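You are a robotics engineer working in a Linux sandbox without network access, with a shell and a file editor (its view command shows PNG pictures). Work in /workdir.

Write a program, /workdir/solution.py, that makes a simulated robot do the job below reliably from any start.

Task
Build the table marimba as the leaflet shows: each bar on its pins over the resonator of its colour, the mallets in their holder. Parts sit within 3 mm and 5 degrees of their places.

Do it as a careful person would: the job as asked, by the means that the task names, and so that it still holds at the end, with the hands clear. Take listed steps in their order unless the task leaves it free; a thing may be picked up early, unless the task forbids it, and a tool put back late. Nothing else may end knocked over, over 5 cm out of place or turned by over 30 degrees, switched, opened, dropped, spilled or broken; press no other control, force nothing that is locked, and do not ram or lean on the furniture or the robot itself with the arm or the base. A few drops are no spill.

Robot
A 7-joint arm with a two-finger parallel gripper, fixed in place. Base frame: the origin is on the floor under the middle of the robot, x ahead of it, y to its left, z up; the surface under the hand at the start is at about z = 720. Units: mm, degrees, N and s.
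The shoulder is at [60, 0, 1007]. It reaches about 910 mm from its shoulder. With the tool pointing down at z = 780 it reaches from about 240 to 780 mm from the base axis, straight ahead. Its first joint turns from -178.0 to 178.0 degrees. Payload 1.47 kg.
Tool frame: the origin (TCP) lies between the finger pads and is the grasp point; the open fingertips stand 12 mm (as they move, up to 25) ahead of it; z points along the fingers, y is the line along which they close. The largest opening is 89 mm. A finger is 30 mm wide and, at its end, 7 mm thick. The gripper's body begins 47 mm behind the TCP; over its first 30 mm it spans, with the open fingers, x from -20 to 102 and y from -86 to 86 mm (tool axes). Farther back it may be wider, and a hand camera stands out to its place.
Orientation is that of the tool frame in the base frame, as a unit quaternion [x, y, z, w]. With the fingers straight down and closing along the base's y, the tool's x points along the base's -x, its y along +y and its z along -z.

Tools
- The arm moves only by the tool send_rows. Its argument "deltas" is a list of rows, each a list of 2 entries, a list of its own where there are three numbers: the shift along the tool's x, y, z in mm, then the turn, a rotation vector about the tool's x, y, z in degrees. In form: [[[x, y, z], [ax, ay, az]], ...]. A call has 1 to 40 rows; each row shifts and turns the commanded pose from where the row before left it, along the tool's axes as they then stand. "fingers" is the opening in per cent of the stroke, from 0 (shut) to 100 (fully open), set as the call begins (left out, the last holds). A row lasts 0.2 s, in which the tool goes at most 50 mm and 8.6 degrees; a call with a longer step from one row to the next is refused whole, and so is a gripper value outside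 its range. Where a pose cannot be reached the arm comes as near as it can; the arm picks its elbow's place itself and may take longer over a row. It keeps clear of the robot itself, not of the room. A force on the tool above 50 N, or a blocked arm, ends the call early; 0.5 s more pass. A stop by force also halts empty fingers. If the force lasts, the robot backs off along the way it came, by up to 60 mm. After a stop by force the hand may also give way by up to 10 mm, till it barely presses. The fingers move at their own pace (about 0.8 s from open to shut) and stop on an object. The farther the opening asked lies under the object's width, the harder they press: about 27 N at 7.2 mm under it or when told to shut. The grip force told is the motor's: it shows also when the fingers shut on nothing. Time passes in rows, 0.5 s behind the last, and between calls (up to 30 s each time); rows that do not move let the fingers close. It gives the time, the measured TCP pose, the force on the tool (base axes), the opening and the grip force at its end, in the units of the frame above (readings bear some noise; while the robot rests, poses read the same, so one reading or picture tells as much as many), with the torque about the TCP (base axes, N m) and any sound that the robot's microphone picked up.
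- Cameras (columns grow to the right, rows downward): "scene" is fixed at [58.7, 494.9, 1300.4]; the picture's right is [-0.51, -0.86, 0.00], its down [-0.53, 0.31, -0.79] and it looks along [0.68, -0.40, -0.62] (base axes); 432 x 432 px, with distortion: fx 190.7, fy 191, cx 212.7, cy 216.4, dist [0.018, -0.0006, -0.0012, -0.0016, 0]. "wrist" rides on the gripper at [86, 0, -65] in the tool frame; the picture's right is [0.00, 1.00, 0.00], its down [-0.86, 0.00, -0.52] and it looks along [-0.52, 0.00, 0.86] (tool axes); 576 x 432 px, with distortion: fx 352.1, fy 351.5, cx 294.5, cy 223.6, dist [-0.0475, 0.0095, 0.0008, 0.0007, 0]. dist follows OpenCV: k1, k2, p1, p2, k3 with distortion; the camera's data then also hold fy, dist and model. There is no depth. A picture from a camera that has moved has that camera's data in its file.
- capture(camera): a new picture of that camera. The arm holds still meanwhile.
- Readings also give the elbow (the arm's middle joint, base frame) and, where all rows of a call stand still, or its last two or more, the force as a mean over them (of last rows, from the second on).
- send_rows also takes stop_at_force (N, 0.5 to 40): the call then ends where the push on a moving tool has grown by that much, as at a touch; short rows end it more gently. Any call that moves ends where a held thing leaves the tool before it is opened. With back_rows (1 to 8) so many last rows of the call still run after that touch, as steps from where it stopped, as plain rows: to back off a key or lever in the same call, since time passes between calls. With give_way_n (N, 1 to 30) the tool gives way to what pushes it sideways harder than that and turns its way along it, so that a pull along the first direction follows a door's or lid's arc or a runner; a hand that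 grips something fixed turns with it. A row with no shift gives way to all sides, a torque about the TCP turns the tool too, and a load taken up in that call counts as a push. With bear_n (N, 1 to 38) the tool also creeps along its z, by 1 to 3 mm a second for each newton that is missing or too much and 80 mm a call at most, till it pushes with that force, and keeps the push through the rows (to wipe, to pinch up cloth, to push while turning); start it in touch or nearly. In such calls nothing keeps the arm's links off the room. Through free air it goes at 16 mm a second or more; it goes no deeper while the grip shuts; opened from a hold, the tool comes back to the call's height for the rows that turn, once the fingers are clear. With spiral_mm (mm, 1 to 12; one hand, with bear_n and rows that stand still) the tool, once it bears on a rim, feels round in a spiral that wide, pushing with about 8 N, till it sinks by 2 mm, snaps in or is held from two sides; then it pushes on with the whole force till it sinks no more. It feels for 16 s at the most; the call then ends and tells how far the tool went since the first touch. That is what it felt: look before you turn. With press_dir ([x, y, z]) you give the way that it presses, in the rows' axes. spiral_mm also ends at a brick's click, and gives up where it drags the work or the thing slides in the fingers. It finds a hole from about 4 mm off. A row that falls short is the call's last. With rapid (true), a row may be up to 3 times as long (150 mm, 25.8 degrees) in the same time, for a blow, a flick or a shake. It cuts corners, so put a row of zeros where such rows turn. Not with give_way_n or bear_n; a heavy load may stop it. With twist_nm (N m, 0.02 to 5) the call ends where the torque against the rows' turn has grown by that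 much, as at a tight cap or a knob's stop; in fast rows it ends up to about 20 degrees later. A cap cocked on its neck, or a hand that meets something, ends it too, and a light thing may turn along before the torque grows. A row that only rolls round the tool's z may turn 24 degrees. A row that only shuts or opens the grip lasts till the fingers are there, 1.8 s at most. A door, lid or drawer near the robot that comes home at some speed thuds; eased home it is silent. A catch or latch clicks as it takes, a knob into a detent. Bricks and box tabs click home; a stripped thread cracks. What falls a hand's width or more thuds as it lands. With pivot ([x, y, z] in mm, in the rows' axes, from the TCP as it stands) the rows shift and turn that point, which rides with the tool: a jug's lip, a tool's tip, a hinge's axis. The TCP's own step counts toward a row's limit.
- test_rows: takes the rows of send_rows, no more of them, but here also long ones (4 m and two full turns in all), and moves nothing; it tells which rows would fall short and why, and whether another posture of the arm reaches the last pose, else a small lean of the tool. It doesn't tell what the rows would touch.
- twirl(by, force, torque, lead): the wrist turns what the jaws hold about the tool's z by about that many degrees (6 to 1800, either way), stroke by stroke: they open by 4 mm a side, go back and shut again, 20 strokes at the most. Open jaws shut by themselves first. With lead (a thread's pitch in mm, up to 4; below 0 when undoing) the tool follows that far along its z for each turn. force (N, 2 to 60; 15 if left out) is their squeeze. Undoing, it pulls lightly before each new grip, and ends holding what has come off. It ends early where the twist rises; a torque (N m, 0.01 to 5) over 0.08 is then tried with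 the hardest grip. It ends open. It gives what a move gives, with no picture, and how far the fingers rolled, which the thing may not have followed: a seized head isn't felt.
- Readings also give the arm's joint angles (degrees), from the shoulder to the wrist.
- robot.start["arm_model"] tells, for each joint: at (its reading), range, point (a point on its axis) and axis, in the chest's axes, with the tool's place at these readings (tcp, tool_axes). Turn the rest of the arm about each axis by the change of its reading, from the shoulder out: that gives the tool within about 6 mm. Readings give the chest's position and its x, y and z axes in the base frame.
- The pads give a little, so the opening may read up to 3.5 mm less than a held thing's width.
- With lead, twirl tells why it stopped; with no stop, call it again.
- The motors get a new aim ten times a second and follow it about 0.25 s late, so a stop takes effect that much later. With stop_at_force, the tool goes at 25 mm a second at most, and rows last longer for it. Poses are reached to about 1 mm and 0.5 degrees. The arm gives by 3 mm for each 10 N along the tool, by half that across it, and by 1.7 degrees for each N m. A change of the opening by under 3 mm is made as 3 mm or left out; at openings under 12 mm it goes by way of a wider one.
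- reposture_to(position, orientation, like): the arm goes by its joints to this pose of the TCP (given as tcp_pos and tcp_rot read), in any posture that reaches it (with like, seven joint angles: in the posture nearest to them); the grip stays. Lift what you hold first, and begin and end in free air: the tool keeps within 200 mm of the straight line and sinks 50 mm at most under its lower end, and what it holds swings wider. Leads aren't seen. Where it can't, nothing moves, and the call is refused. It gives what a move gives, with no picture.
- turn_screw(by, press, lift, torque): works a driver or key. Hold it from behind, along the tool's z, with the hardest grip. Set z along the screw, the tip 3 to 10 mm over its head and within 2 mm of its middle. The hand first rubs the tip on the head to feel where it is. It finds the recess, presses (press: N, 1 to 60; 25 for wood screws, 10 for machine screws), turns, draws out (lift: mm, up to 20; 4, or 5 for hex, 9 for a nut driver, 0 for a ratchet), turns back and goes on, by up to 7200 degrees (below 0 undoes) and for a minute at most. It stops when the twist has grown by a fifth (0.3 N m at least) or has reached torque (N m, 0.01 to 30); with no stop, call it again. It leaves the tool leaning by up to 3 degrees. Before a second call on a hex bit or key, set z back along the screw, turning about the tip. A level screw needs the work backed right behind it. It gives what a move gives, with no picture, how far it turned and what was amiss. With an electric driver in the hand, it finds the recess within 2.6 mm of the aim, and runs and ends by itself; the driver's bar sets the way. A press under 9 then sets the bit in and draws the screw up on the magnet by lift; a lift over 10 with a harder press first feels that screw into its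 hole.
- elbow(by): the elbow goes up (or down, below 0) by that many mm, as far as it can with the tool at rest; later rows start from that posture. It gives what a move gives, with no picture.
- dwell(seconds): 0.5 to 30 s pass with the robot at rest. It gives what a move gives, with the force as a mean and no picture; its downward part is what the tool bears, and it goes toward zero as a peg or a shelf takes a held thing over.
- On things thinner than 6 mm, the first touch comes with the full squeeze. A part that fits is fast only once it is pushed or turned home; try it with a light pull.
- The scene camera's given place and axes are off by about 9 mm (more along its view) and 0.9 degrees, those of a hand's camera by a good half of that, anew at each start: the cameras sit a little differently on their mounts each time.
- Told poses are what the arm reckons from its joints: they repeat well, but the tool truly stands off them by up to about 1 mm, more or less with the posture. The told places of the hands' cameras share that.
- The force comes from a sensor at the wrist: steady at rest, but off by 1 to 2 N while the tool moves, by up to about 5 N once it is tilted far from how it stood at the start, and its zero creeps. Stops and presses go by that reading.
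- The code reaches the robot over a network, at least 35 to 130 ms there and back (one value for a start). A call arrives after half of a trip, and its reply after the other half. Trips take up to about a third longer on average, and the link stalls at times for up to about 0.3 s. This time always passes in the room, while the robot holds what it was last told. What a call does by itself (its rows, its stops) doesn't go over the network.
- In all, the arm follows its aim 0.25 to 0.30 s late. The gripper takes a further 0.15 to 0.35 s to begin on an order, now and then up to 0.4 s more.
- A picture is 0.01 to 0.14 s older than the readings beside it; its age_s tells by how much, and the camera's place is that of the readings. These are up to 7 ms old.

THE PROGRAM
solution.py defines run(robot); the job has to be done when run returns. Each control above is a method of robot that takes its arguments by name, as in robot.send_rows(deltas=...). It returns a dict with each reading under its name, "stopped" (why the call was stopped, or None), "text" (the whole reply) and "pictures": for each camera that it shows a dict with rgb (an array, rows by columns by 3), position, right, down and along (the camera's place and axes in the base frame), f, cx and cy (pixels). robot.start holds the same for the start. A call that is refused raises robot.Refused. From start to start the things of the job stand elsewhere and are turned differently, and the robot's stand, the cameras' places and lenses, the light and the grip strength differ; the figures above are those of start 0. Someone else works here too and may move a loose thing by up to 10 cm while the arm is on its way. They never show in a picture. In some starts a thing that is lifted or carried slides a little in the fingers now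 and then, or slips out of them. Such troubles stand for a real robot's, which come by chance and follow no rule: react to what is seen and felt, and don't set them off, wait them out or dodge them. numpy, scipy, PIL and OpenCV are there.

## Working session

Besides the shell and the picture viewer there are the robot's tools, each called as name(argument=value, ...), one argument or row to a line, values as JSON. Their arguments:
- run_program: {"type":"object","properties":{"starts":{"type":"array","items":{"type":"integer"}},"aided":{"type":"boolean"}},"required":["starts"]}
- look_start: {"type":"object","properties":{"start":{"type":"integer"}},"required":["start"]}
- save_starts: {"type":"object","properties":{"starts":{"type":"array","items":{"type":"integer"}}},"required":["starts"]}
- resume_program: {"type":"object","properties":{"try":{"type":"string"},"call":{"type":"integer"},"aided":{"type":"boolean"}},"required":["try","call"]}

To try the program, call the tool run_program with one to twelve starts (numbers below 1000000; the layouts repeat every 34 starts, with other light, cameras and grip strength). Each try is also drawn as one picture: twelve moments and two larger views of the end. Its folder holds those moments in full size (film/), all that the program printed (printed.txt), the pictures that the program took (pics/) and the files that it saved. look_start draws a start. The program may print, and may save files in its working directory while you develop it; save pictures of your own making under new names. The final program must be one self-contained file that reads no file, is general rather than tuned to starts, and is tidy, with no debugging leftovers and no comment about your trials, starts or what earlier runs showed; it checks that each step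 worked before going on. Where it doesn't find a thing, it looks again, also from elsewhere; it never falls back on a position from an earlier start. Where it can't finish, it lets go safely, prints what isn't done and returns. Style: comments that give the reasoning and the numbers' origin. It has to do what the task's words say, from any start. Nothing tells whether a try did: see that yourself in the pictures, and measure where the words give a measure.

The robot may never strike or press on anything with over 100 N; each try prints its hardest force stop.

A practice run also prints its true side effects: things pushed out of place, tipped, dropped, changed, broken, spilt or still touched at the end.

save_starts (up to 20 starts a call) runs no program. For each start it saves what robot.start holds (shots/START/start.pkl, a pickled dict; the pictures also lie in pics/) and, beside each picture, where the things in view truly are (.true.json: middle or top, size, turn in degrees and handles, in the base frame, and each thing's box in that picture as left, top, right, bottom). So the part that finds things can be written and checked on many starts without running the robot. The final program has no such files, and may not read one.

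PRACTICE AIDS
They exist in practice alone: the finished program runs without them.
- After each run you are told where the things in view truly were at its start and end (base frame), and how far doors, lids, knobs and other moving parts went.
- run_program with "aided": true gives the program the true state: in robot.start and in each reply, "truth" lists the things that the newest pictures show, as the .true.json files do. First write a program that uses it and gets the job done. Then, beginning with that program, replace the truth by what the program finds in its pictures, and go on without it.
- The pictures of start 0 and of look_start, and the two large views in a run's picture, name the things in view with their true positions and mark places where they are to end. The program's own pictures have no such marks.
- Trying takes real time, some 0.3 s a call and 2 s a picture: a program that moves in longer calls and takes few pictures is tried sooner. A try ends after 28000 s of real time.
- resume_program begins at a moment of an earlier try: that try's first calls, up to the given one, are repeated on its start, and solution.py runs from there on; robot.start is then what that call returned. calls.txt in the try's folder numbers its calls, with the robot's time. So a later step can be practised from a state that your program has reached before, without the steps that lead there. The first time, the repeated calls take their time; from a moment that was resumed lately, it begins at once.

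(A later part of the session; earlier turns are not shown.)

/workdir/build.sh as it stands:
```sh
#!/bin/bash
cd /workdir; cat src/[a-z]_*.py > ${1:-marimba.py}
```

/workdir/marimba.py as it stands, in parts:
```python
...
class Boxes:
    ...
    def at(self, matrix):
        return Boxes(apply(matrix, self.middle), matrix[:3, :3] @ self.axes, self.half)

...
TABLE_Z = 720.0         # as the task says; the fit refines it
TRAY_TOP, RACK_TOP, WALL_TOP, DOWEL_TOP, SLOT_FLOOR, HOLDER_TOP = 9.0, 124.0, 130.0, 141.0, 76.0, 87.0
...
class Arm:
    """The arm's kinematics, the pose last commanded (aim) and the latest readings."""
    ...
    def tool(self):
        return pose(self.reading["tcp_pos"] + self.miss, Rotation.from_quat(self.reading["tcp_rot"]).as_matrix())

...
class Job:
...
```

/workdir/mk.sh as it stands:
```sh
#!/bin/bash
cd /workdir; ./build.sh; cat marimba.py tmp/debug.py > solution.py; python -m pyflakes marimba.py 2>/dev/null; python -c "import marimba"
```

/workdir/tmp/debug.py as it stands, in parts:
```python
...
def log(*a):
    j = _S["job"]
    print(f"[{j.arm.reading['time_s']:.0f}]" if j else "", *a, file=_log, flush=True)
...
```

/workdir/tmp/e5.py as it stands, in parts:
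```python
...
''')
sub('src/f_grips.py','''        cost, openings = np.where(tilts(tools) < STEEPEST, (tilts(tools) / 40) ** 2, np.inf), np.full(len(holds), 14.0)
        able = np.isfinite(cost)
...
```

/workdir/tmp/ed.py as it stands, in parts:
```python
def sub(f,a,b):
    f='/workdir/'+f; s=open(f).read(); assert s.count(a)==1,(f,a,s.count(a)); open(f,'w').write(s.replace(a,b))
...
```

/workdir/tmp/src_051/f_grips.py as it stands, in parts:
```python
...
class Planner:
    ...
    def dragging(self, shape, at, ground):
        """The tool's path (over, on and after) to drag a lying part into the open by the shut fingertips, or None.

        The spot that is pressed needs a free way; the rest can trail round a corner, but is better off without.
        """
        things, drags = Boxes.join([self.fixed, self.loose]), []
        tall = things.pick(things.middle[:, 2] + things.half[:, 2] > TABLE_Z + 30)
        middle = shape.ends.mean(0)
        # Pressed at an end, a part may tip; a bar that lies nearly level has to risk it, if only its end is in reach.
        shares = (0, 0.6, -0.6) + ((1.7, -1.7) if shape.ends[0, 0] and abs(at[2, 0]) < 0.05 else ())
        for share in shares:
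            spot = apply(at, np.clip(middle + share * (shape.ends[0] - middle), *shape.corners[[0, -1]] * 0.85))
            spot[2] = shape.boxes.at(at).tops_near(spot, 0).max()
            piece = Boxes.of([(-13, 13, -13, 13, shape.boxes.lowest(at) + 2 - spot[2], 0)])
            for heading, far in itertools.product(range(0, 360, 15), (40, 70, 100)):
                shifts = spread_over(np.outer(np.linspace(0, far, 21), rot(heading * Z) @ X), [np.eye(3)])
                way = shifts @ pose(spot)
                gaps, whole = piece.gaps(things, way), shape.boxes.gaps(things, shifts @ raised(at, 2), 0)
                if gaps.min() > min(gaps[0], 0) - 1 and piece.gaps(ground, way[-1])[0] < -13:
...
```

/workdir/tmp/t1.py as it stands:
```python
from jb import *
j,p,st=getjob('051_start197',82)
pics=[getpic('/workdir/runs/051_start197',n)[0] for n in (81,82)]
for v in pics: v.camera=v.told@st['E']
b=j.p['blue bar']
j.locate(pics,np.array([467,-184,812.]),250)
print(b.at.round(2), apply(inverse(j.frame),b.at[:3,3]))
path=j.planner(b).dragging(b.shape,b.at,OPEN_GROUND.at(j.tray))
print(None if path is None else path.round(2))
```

resume_program(
  try="051_start197",
  call=375,
)

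```text
start 197: the program ran to its end; ended at 933 s after 158 calls; force stops 0; side effects: none; picture: runs/052_start197/film.png
truly, at the start (base frame, mm): red resonator middle [507.0, 209.0, 748.0], turned 1.0 degrees; red marimba bar middle [343.0, -300.0, 742.0], turned -90.0 degrees; orange resonator middle [542.0, -250.0, 777.0], turned -129.0 degrees; orange marimba bar middle [343.0, 255.0, 742.0], turned -90.0 degrees; yellow resonator middle [568.0, 431.0, 773.0], turned 172.0 degrees; yellow marimba bar middle [335.0, 490.0, 726.0], turned -101.0 degrees; green resonator middle [449.0, -365.0, 769.0], turned 43.0 degrees; green marimba bar middle [343.0, -245.0, 742.0], turned -90.0 degrees; teal resonator middle [553.0, 284.0, 765.0], turned -7.0 degrees; teal marimba bar middle [343.0, 420.0, 742.0], turned -90.0 degrees; blue resonator middle [534.0, -325.0, 761.0], turned -179.0 degrees; blue marimba bar middle [343.0, -355.0, 742.0], turned -90.0 degrees; purple resonator middle [490.0, 365.0, 757.0], turned -90.0 degrees; purple marimba bar middle [292.0, 345.0, 742.0], turned -110.0 degrees; inlaid front panel middle [351.0, 10.0, 753.0], turned -90.0 degrees; pin rail middle [307.0, 10.0, 745.0], turned -90.0 degrees
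truly, at the end (base frame, mm): red marimba bar middle [476.0, 150.0, 870.0], turned -90.0 degrees; orange marimba bar middle [475.0, 105.0, 870.0], turned -90.0 degrees; yellow resonator middle [475.0, 60.0, 813.0], turned -180.0 degrees; yellow marimba bar middle [475.0, 61.0, 870.0], turned -90.0 degrees; green resonator middle [475.0, 16.0, 817.0], turned 90.0 degrees; green marimba bar middle [476.0, 16.0, 870.0], turned -90.0 degrees; teal resonator middle [475.0, -30.0, 821.0], turned -90.0 degrees; teal marimba bar middle [476.0, -30.0, 870.0], turned -90.0 degrees; blue resonator middle [476.0, -75.0, 825.0], turned 90.0 degrees; blue marimba bar middle [475.0, -74.0, 870.0], turned -90.0 degrees; purple resonator middle [475.0, -119.0, 829.0], turned -180.0 degrees; purple marimba bar middle [477.0, -118.0, 870.0], turned 90.0 degrees; inlaid front panel middle [410.0, 15.0, 820.0], turned -90.0 degrees; pin rail middle [516.0, 16.0, 866.0], turned -93.0 degrees; marimba mallet middle [450.0, -180.0, 857.0], turned 31.0 degrees; pin rail middle [436.0, 16.0, 866.0], turned -87.0 degrees
blue bar: the hand finds no room to take the blue bar
blue bar: the blue bar slipped out of the fingers
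The marimba is built.
```

```bash
cd /workdir && grep -v swing runs/052_start197/log.txt | grep -v "sits\|lag" | cut -c1-200 | head -70
```

```text
[639]   ! travel there is no free way
[639]   ! travel there is no free way
[639]   ! travel there is no free way
[639]   ! travel there is no free way
[653]   located; missing []
[653] BLUE BAR [ 467. -184.  812.] NO PLAN
[653]   ! approach the hand finds no room to take the blue bar
[676]   located; missing []
[676] BLUE BAR [ 467. -184.  812.] NO PLAN
[711]   located; missing []
[711] BLUE BAR [ 471. -186.  812.] NO PLAN
[733]   located; missing []
[733] BLUE BAR [ 468. -186.  812.] NO PLAN
[755]   located; missing []
[755] BLUE BAR [ 468. -187.  812.] NO PLAN
[784]   located; missing []
[784] BLUE BAR [ 463. -209.  734.] cost 6.3 w28/42 tilt 12/10 drop 0 final True hold [-62.93   0.    24.52]
[794]   approach: moved [ 0.21  0.12  0.61 -0.41  0.36  0.12]
[800]   SIDESTEP [ 4.6  -3.86  0.  ]
[804]   took: width 28.5 27.9 F [-0.9, 3.5, -1.3]
[809]   ! travel the blue bar slipped out of the fingers
[809]   ! line_up the blue bar slipped out of the fingers
[809]   ! put the blue bar slipped out of the fingers
[815]   located; missing []
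[815] BLUE BAR [ 365. -288.  741.] cost 2.5 w28/42 tilt 5/0 drop 0 final True hold [ 0.    0.   24.14]
[824]   approach: moved [ 0.73  1.5  -0.04 -1.21  0.57  0.02]
[832]   took: width 28.1 27.9 F [-0.3, 0.5, -0.4]
[837]   held: change [ 0.01 -0.    0.86  0.03  0.02  0.1 ] edges 0.86 paint 1.00 n 76
[842]   lowered [ 0.77  0.1   1.75 -0.2  -0.36  0.02] F [-0.2, 0.0, 0.4] T [-0.03, -0.09, -0.01]
[855] MALLET [ 417. -418.  875.] cost 1.9 w24/38 tilt 1/0 drop 0 final True hold [ 0.    0.   11.28]
[862]   approach: moved [-1.2   0.42  0.    0.06 -0.3   0.  ]
[870]   took: width 23.3 27.9 F [-0.8, 0.6, -0.3]
[874]   held: change [ 0.72 -0.11  0.    0.4   0.05  0.07] edges 0.89 paint 0.67 n 53
[880]   lowered [ 0.23 -0.23  0.76 -0.21  0.09 -0.05] F [-0.4, 0.2, 0.6] T [-0.07, -0.04, 0.0]
[888] MALLET [ 490. -415.  875.] cost 1.8 w24/38 tilt 0/0 drop 0 final True hold [ 0.    0.   11.28]
[895]   approach: moved [ 0.07  0.58 -0.   -0.    0.   -3.03]
[902]   took: width 23.3 28.4 F [-0.3, 0.3, -0.2]
[908]   held: change [ 0.15 -0.18  0.    0.38  0.32  0.03] edges 0.91 paint 0.67 n 52
[913]   lowered [ 0.68 -0.78  0.25 -0.05  0.12 -0.21] F [-0.6, 0.6, 5.0] T [-0.02, 0.01, 0.0]
[933] cpu 32 pictures 43
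```

View /workdir/runs/052_start197/film.png

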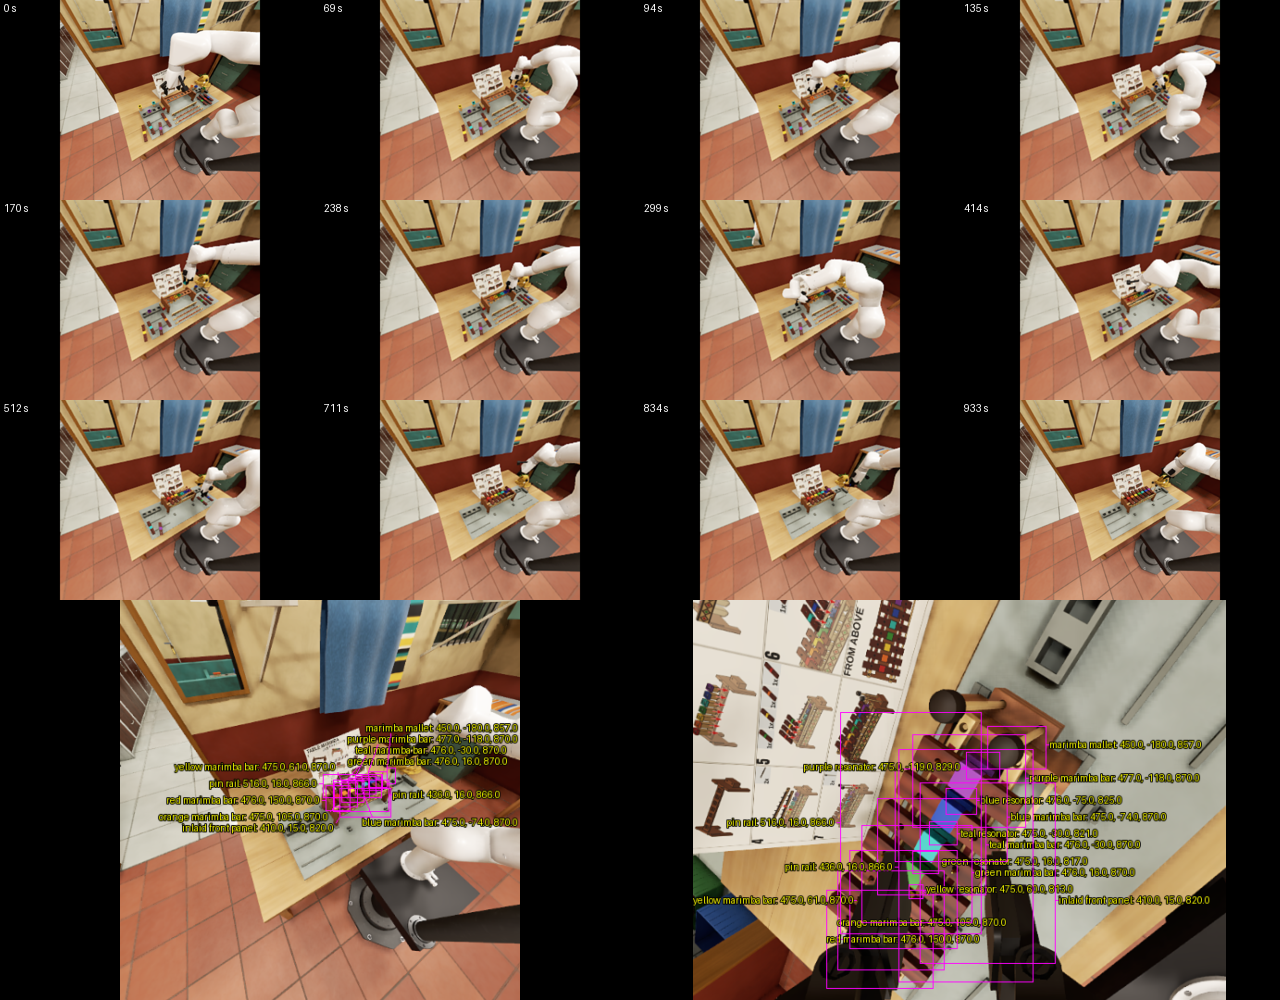

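```bash
cd /workdir && export OMP_NUM_THREADS=1 OPENBLAS_NUM_THREADS=1 && cat > tmp/e1.py <<'E'
from ed import sub
sub('src/f_grips.py','''        # Pressed at an end, a part may tip; a bar that lies nearly level has to risk it, if only its end is in reach.
        shares = (0, 0.6, -0.6) + ((1.7, -1.7) if shape.ends[0, 0] and abs(at[2, 0]) < 0.05 else ())
''','''        # Pressed at an end, a part may tip; a bar that lies low and level has to risk it, if only its end is in reach.
        ends_too = shape.ends[0, 0] and abs(at[2, 0]) < 0.05 and at[2, 3] < TABLE_Z + HOLDER_TOP
        shares = (0, 0.6, -0.6) + ((1.7, -1.7) if ends_too else ())
''')
E
cd tmp && python e1.py; cd .. && ./mk.sh && cd tmp && python t1.py; grep "lag" ../runs/052_start197/log.txt | sed -n 14,32p | cut -c1-140
```

```text
[[   1.     -0.      0.    466.69]
 [   0.      1.     -0.   -184.26]
 [  -0.      0.      1.    811.96]
 [   0.      0.      0.      1.  ]] [  -7.98 -199.8    93.  ]
[[[  -0.     -1.      0.    445.93]
  [  -1.      0.      0.   -191.28]
  [  -0.      0.     -1.    887.57]
  [   0.      0.      0.      1.  ]]

 [[  -0.     -1.      0.    445.93]
  [  -1.      0.      0.   -191.28]
  [  -0.      0.     -1.    842.57]
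  [   0.      0.      0.      1.  ]]

 [[  -0.     -1.      0.    395.93]
  [  -1.      0.      0.   -277.88]
  [  -0.      0.     -1.    842.57]
  [   0.      0.      0.      1.  ]]]
[686]   pic 14 lag [-0.03 -0.15 -0.14  0.2  -0.09  0.29] q [-25.  10.   2. 118.  -0.  52.  67.]
[706]   pic 15 lag [-0.11  0.53 -0.5   0.22 -0.1   0.1 ] q [-19. -10.  -3. 124. -26.  53.  94.]
[711]   pic 16 lag [0.33 0.35 0.18 0.16 0.16 0.08] q [ -32.   -8.   -4.  122.   26.   56. -100.]
[719]   pic 17 lag [ 0.16 -0.27  0.16  0.22  0.06  0.3 ] q [-26.  10.   3. 117. -10.  75. 103.]
[728]   pic 18 lag [-0.13  0.25  0.01  0.13  0.14 -0.07] q [-18. -28.   1. 139. -25.  56.  94.]
[733]   pic 19 lag [-0.1   0.15 -0.34 -0.17  0.09  0.03] q [ -34.  -26.    0.  138.   27.   59. -102.]
[742]   pic 20 lag [ 0.17 -0.04 -0.03  0.39  0.15  0.07] q [-27.   9.   4. 117. -10.  75. 103.]
[751]   pic 21 lag [ 0.12  0.49  0.09 -0.01  0.11  0.32] q [-18. -28.   1. 140. -25.  56.  94.]
[755]   pic 22 lag [-0.01 -0.75  0.28 -0.07  0.16 -0.15] q [ -34.  -27.   -1.  138.   26.   59. -101.]
[763]   pic 23 lag [-0.    0.03  0.32  0.25 -0.05  0.12] q [-26.  11.   3. 118.  -0.  52.  68.]
[780]   pic 24 lag [ 0.15 -0.09  0.24  0.04  0.07  0.3 ] q [-23. -19.  -2. 132. -26.  54.  94.]
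[784]   pic 25 lag [ 0.    0.2  -0.44 -0.   -0.03  0.05] q [ -36.  -17.   -3.  130.   26.   57. -101.]
[794]   pic 26 lag [-0.45 -0.   -0.46 -0.07  0.18 -0.03] q [-40.   1.   1. 142.  19.  38. 113.]
[810]   pic 27 lag [-0.1  -0.42 -0.    0.07  0.05  0.21] q [-14. -28.   1. 139. -25.  56.  94.]
[815]   pic 28 lag [ 0.44 -0.03 -0.16 -0.05  0.09 -0.01] q [ -30.  -26.   -0.  137.   26.   59. -101.]
[824]   pic 29 lag [-0.71  0.08  0.04  0.03 -0.03  0.04] q [-48.   2.   2. 138.   7.  40.  70.]
[837]   pic 30 lag [ 0.42 -0.33  0.15  0.03  0.21 -0.26] q [-14.  -6.   4. 131.   0.  55. -10.]
[845]   pic 31 lag [0.02 0.1  0.83 0.11 0.06 0.07] q [-13.  -9.   3. 127.   0.  62. -11.]
[847]   pic 32 lag [-0.21  0.7   0.07  0.02 -0.07  0.26] q [ 28. -39.   0. 147. -18.  49. -26.]
```

```bash
cd /workdir && export OMP_NUM_THREADS=1 OPENBLAS_NUM_THREADS=1 && cat > tmp/x1.py <<'E'
_sl=Arm.slide
def _sl2(s,*t,**k):
    r=_sl(s,*t,**k)
    if k.get("feel"): log("   slide",k,r,t[-1][:3,3],s.tool[:3,3],s.reading["force"])
    return r
Arm.slide=_sl2
_bar=Job.install
def _only(s,part,*a):
    if part.kind=="mallet": raise SystemError("enough")
    return _bar(s,part,*a)
Job.install=_only
E
python tmp/res.py 051_start197 78 tmp/x1.py
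```

```text
051_start197 call 375
```

resume_program(
  try="051_start197",
  call=375,
)

```text
start 197: the program ran to its end; ended at 684 s after 28 calls; force stops 0; side effects: none; picture: runs/053_start197/film.png
truly, at the start (base frame, mm): red resonator middle [507.0, 209.0, 748.0], turned 1.0 degrees; red marimba bar middle [343.0, -300.0, 742.0], turned -90.0 degrees; orange resonator middle [542.0, -250.0, 777.0], turned -129.0 degrees; orange marimba bar middle [343.0, 255.0, 742.0], turned -90.0 degrees; yellow resonator middle [568.0, 431.0, 773.0], turned 172.0 degrees; yellow marimba bar middle [335.0, 490.0, 726.0], turned -101.0 degrees; green resonator middle [449.0, -365.0, 769.0], turned 43.0 degrees; green marimba bar middle [343.0, -245.0, 742.0], turned -90.0 degrees; teal resonator middle [553.0, 284.0, 765.0], turned -7.0 degrees; teal marimba bar middle [343.0, 420.0, 742.0], turned -90.0 degrees; blue resonator middle [534.0, -325.0, 761.0], turned -179.0 degrees; blue marimba bar middle [343.0, -355.0, 742.0], turned -90.0 degrees; purple resonator middle [490.0, 365.0, 757.0], turned -90.0 degrees; purple marimba bar middle [292.0, 345.0, 742.0], turned -110.0 degrees; inlaid front panel middle [351.0, 10.0, 753.0], turned -90.0 degrees; pin rail middle [307.0, 10.0, 745.0], turned -90.0 degrees
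truly, at the end (base frame, mm): red marimba bar middle [476.0, 150.0, 870.0], turned -90.0 degrees; orange marimba bar middle [475.0, 105.0, 870.0], turned -90.0 degrees; yellow marimba bar middle [475.0, 61.0, 870.0], turned -90.0 degrees; green marimba bar middle [476.0, 16.0, 870.0], turned -90.0 degrees; teal marimba bar middle [476.0, -30.0, 870.0], turned -90.0 degrees; blue resonator middle [475.0, -75.0, 825.0], turned 90.0 degrees; blue marimba bar middle [467.0, -184.0, 813.0], turned 90.0 degrees; purple resonator middle [475.0, -120.0, 829.0], turned -180.0 degrees; purple marimba bar middle [476.0, -120.0, 870.0], turned 90.0 degrees; inlaid front panel middle [410.0, 15.0, 820.0], turned -90.0 degrees; pin rail middle [516.0, 16.0, 866.0], turned -93.0 degrees; marimba mallet middle [490.0, -415.0, 808.0], turned -90.0 degrees; pin rail middle [435.0, 16.0, 866.0], turned -87.0 degrees; marimba mallet middle [418.0, -417.0, 809.0], turned -90.0 degrees; marimba frame middle [475.0, 0.0, 795.0], turned -90.0 degrees; marimba board middle [415.0, 10.0, 739.0], turned -90.0 degrees
blue bar: the hand finds no room to take the blue bar
Stopped: maximum recursion depth exceeded
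^^^^^^^^^^^^^^^^^^^^^^^^^^^^^^^^^^^^^^^^^^^^^^^^^^^^^^
  File "solution.py", line 2362, in _sl2
    r=_sl(s,*t,**k)
  File "solution.py", line 2330, in _slide
    w = self.wrench; r = _sl(self, *t, **k)
                         ~~~^^^^^^^^^^^^^^^
  File "solution.py", line 2330, in _slide
    w = self.wrench; r = _sl(self, *t, **k)
                         ~~~^^^^^^^^^^^^^^^
  File "solution.py", line 2330, in _slide
    w = self.wrench; r = _sl(self, *t, **k)
                         ~~~^^^^^^^^^^^^^^^
  [Previous line repeated 988 more times]
RecursionError: maximum recursion depth exceeded
```

```bash
cd /workdir && export OMP_NUM_THREADS=1 OPENBLAS_NUM_THREADS=1 && sed -i 's/_sl2/_qq2/g; s/_sl\b/_qq/g' tmp/x1.py && cat tmp/x1.py && python tmp/res.py 051_start197 78 tmp/x1.py
```

```text
_qq=Arm.slide
def _qq2(s,*t,**k):
    r=_qq(s,*t,**k)
    if k.get("feel"): log("   slide",k,r,t[-1][:3,3],s.tool[:3,3],s.reading["force"])
    return r
Arm.slide=_qq2
_bar=Job.install
def _only(s,part,*a):
    if part.kind=="mallet": raise SystemError("enough")
    return _bar(s,part,*a)
Job.install=_only
051_start197 call 375
```

resume_program(
  try="051_start197",
  call=375,
)

```text
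start 197: the program ran to its end; ended at 922 s after 142 calls; force stops 0; side effects: none; picture: runs/054_start197/film.png
truly, at the start (base frame, mm): red resonator middle [507.0, 209.0, 748.0], turned 1.0 degrees; red marimba bar middle [343.0, -300.0, 742.0], turned -90.0 degrees; orange resonator middle [542.0, -250.0, 777.0], turned -129.0 degrees; orange marimba bar middle [343.0, 255.0, 742.0], turned -90.0 degrees; yellow resonator middle [568.0, 431.0, 773.0], turned 172.0 degrees; yellow marimba bar middle [335.0, 490.0, 726.0], turned -101.0 degrees; green resonator middle [449.0, -365.0, 769.0], turned 43.0 degrees; green marimba bar middle [343.0, -245.0, 742.0], turned -90.0 degrees; teal resonator middle [553.0, 284.0, 765.0], turned -7.0 degrees; teal marimba bar middle [343.0, 420.0, 742.0], turned -90.0 degrees; blue resonator middle [534.0, -325.0, 761.0], turned -179.0 degrees; blue marimba bar middle [343.0, -355.0, 742.0], turned -90.0 degrees; purple resonator middle [490.0, 365.0, 757.0], turned -90.0 degrees; purple marimba bar middle [292.0, 345.0, 742.0], turned -110.0 degrees; inlaid front panel middle [351.0, 10.0, 753.0], turned -90.0 degrees; pin rail middle [307.0, 10.0, 745.0], turned -90.0 degrees
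truly, at the end (base frame, mm): red marimba bar middle [476.0, 150.0, 870.0], turned -90.0 degrees; orange marimba bar middle [475.0, 105.0, 870.0], turned -90.0 degrees; yellow resonator middle [475.0, 60.0, 813.0], turned -180.0 degrees; yellow marimba bar middle [475.0, 61.0, 870.0], turned -90.0 degrees; green resonator middle [475.0, 15.0, 817.0], turned 90.0 degrees; green marimba bar middle [476.0, 16.0, 870.0], turned -90.0 degrees; teal resonator middle [475.0, -30.0, 821.0], turned -90.0 degrees; teal marimba bar middle [476.0, -29.0, 870.0], turned -91.0 degrees; blue resonator middle [475.0, -75.0, 825.0], turned 90.0 degrees; blue marimba bar middle [475.0, -75.0, 870.0], turned 90.0 degrees; purple resonator middle [475.0, -120.0, 829.0], turned -180.0 degrees; purple marimba bar middle [475.0, -120.0, 870.0], turned 91.0 degrees; inlaid front panel middle [410.0, 15.0, 820.0], turned -90.0 degrees; pin rail middle [515.0, 16.0, 866.0], turned -94.0 degrees; marimba mallet middle [490.0, -415.0, 808.0], turned -90.0 degrees; pin rail middle [435.0, 16.0, 866.0], turned -87.0 degrees
blue bar: the hand finds no room to take the blue bar
blue bar: the blue bar is not where it seemed to be
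Stopped: enough
Not done: mallet, mallet
```

```bash
cd /workdir && grep -v swing runs/054_start197/log.txt | grep -v "sits\|lag\|free way" | cut -c1-220 | head -70
```

```text
[654]   located; missing []
[654] BLUE BAR [ 467. -184.  812.] NO PLAN
[654]   ! approach the hand finds no room to take the blue bar
[677]   located; missing []
[677] BLUE BAR [ 467. -184.  812.] NO PLAN
[688]    slide {'step': 5, 'feel': 5} True [ 445.82 -191.22  852.57] [ 445.93 -190.93  851.9 ] [-0.2, 0.3, -0.2]
[690]    slide {'step': 2, 'feel': 4} False [ 445.82 -191.22  832.57] [ 445.83 -191.03  843.4 ] [-0.7, 0.6, 0.6]
[702]    slide {'step': 2, 'feel': 15} True [ 395.82 -277.83  842.4 ] [ 396.43 -276.23  842.5 ] [-0.1, 0.4, -0.1]
[712]   located; missing []
[712] BLUE BAR [ 454. -192.  739.] NO PLAN
[722]    slide {'step': 5, 'feel': 5} True [ 401.85 -198.52  783.12] [ 401.75 -198.73  783.7 ] [-0.4, 0.5, 0.0]
[724]    slide {'step': 2, 'feel': 4} False [ 401.85 -198.52  763.12] [ 402.05 -198.73  768.  ] [-0.2, 0.2, 0.2]
[730]   PRESS (array([-100.,    0.,    0.]),) {'give_way_n': 2, 'stop_at_force': 20} [ 303.55 -200.13  751.1 ] F [3.8, -0.6, 4.6]
[743]   located; missing ['blue bar']
[773]   located; missing []
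[773] BLUE BAR [ 452. -195.  737.] NO PLAN
[783]    slide {'step': 5, 'feel': 5} True [ 412.82 -197.54  782.59] [ 412.64 -196.64  782.6 ] [-0.3, 0.2, 0.1]
[786]    slide {'step': 2, 'feel': 4} False [ 412.82 -197.54  762.59] [ 412.34 -197.34  770.1 ] [-0.5, 0.1, 0.7]
[792]   PRESS (array([-70.,   0.,   0.]),) {'give_way_n': 2, 'stop_at_force': 20} [ 344.04 -199.64  753.1 ] F [2.7, 0.8, 5.3]
[803]   located; missing []
[803] BLUE BAR [ 452. -195.  734.] NO PLAN
[816]    slide {'step': 5, 'feel': 5} True [ 401.47 -208.68  777.67] [ 402.13 -208.34  777.6 ] [-0.3, 0.3, 0.1]
[819]    slide {'step': 2, 'feel': 4} False [ 401.47 -208.68  757.67] [ 402.23 -208.74  765.9 ] [-0.3, 0.2, 0.4]
[825]   PRESS (array([ 38.64, -10.35,   0.  ]),) {'give_way_n': 2, 'stop_at_force': 20} [ 440.53 -219.34  765.1 ] F [-0.9, -0.1, 1.3]
[836]   located; missing []
[836] BLUE BAR [ 452. -195.  735.] NO PLAN
[853]    slide {'step': 5, 'feel': 5} True [ 412.85 -197.37  778.18] [ 412.85 -197.14  778.2 ] [-0.5, 0.2, 0.2]
[855]    slide {'step': 2, 'feel': 4} False [ 412.85 -197.37  758.18] [ 412.55 -197.24  765.7 ] [-0.3, 0.1, 0.5]
[862]   PRESS (array([-70.,   0.,   0.]),) {'give_way_n': 2, 'stop_at_force': 20} [ 342.55 -198.14  764.4 ] F [0.9, 0.3, 3.4]
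[863]   ! approach the blue bar is not where it seemed to be
[883]   located; missing []
[883] BLUE BAR [ 392. -196.  734.] cost 3.8 w28/42 tilt 0/0 drop 0 final True hold [51.5   0.   24.14]
[890]   approach: moved [-0.03 -0.51 -0.   -0.   -0.   -0.21]
[893]    slide {'step': 4, 'feel': 5} True [ 340.99 -190.72  758.1 ] [ 341.03 -190.96  757.9 ] [-0.1, 0.2, 0.2]
[895]   SIDESTEP [-9.19 -7.71  0.  ]
[898]   took: width 28.1 27.7 F [-0.4, 0.2, -0.3]
[903]   held: change [ 0.86 -0.01  0.28 -0.02 -0.16 -0.17] edges 0.80 paint 1.00 n 61
[906]    slide {'step': 4.5, 'feel': 7} True [422.3  -74.78 899.23] [421.94 -75.06 899.2 ] [-0.2, 0.2, -0.5]
[908]    slide {'step': 2, 'feel': 6} False [422.3  -74.78 889.23] [423.54 -75.06 892.8 ] [-0.4, 0.3, 0.2]
[908]   lowered [ 1.24 -0.28 -0.43  0.09 -0.53  0.2 ] F [-0.4, 0.3, 0.2] T [-0.05, -0.04, 0.0]
[921] Error Traceback (most recent call last):
  File "solution.py", line 2312, in _build
    try: _b(self)
         ~~^^^^^^
  File "solution.py", line 2196, in build
    self.install(part)
    ~~~~~~~~~~~~^^^^^^
  File "solution.py", line 2368, in _only
    if part.kind=="mallet": raise SystemError("enough")
                            ^^^^^^^^^^^^^^^^^^^^^^^^^^^
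SystemError: enough

[922]    slide {'feel': 10} True [ 408.65 -157.11 1064.73] [ 409.32 -157.06 1065.2 ] [-0.1, 0.3, 0.0]
[922] cpu 45 pictures 45
```

```bash
cd /workdir && export OMP_NUM_THREADS=1 OPENBLAS_NUM_THREADS=1 && ./build.sh marimba.py && python tmp/lint.py && ./build.sh solution.py && cp -r src tmp/src_055 && cp solution.py tmp/final_055.py && python -c "import solution" && wc -l solution.py && md5sum solution.py && grep -n -i -E "debug|pickle|open\(|truth|todo|start [0-9]|layout|earlier run|trial[s ]|log\(" solution.py; sed -n 1,40p solution.py
```

```text
unused run
{'collections', 'np', 'cv2', 'Rotation', 'itertools'}
2225 solution.py
de15fefc412dcac9b048a74e452cd46c  solution.py
678:        """The best few of the guesses that differ, each bettered by random trials (spread: mm, degrees)."""
688:            trials = np.repeat(poses[:, None], len(steps), 1)
689:            trials[..., :3, :3] = Rotation.from_rotvec(steps[:, 3:], degrees=True).as_matrix() @ trials[..., :3, :3]
690:            trials[..., :3, 3] += steps[:, :3]
691:            scores = self.scores(trials.reshape(-1, 4, 4)).reshape(len(poses), -1)
692:            poses = trials[np.arange(len(poses)), scores.argmax(1)]
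1394:            trial = np.full_like(cost, np.inf)
1396:            trial += (height > 0) + height / 8
1397:            drop[trial < cost] = height
"""Builds the table marimba: resonators, front panel, pin rails, bars, mallets, in the leaflet's order.

Every part is a known solid. Colour says roughly where it is; fitting its edges to the wrist camera's
pictures says where it is to a few tenths of a millimetre, on the table, in the fingers and in its place.
Grips are chosen by trying the hand's shape against everything seen. Parts are lowered by feel.
Units are mm, degrees and N. A pose is a 4 x 4 matrix in the base frame unless said otherwise.
"""
import collections
import itertools

import cv2
import numpy as np
from scipy.spatial.transform import Rotation

# ---------------------------------------------------------------------------------------------- geometry

X, Y, Z = np.eye(3)


def rot(vector):
    """The rotation matrix of a rotation vector in degrees."""
    return cv2.Rodrigues(np.radians(np.asarray(vector, float)))[0]


def rot_vector(matrix):
    return Rotation.from_matrix(matrix).as_rotvec(degrees=True)


def pose(place=(0, 0, 0), axes=np.eye(3)):
    matrix = np.eye(4)
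    matrix[:3, :3], matrix[:3, 3] = axes, place
    return matrix


def turn(vector):
    return pose(axes=rot(vector))


def inverse(matrix):
    return pose(-matrix[:3, :3].T @ matrix[:3, 3], matrix[:3, :3].T)
```

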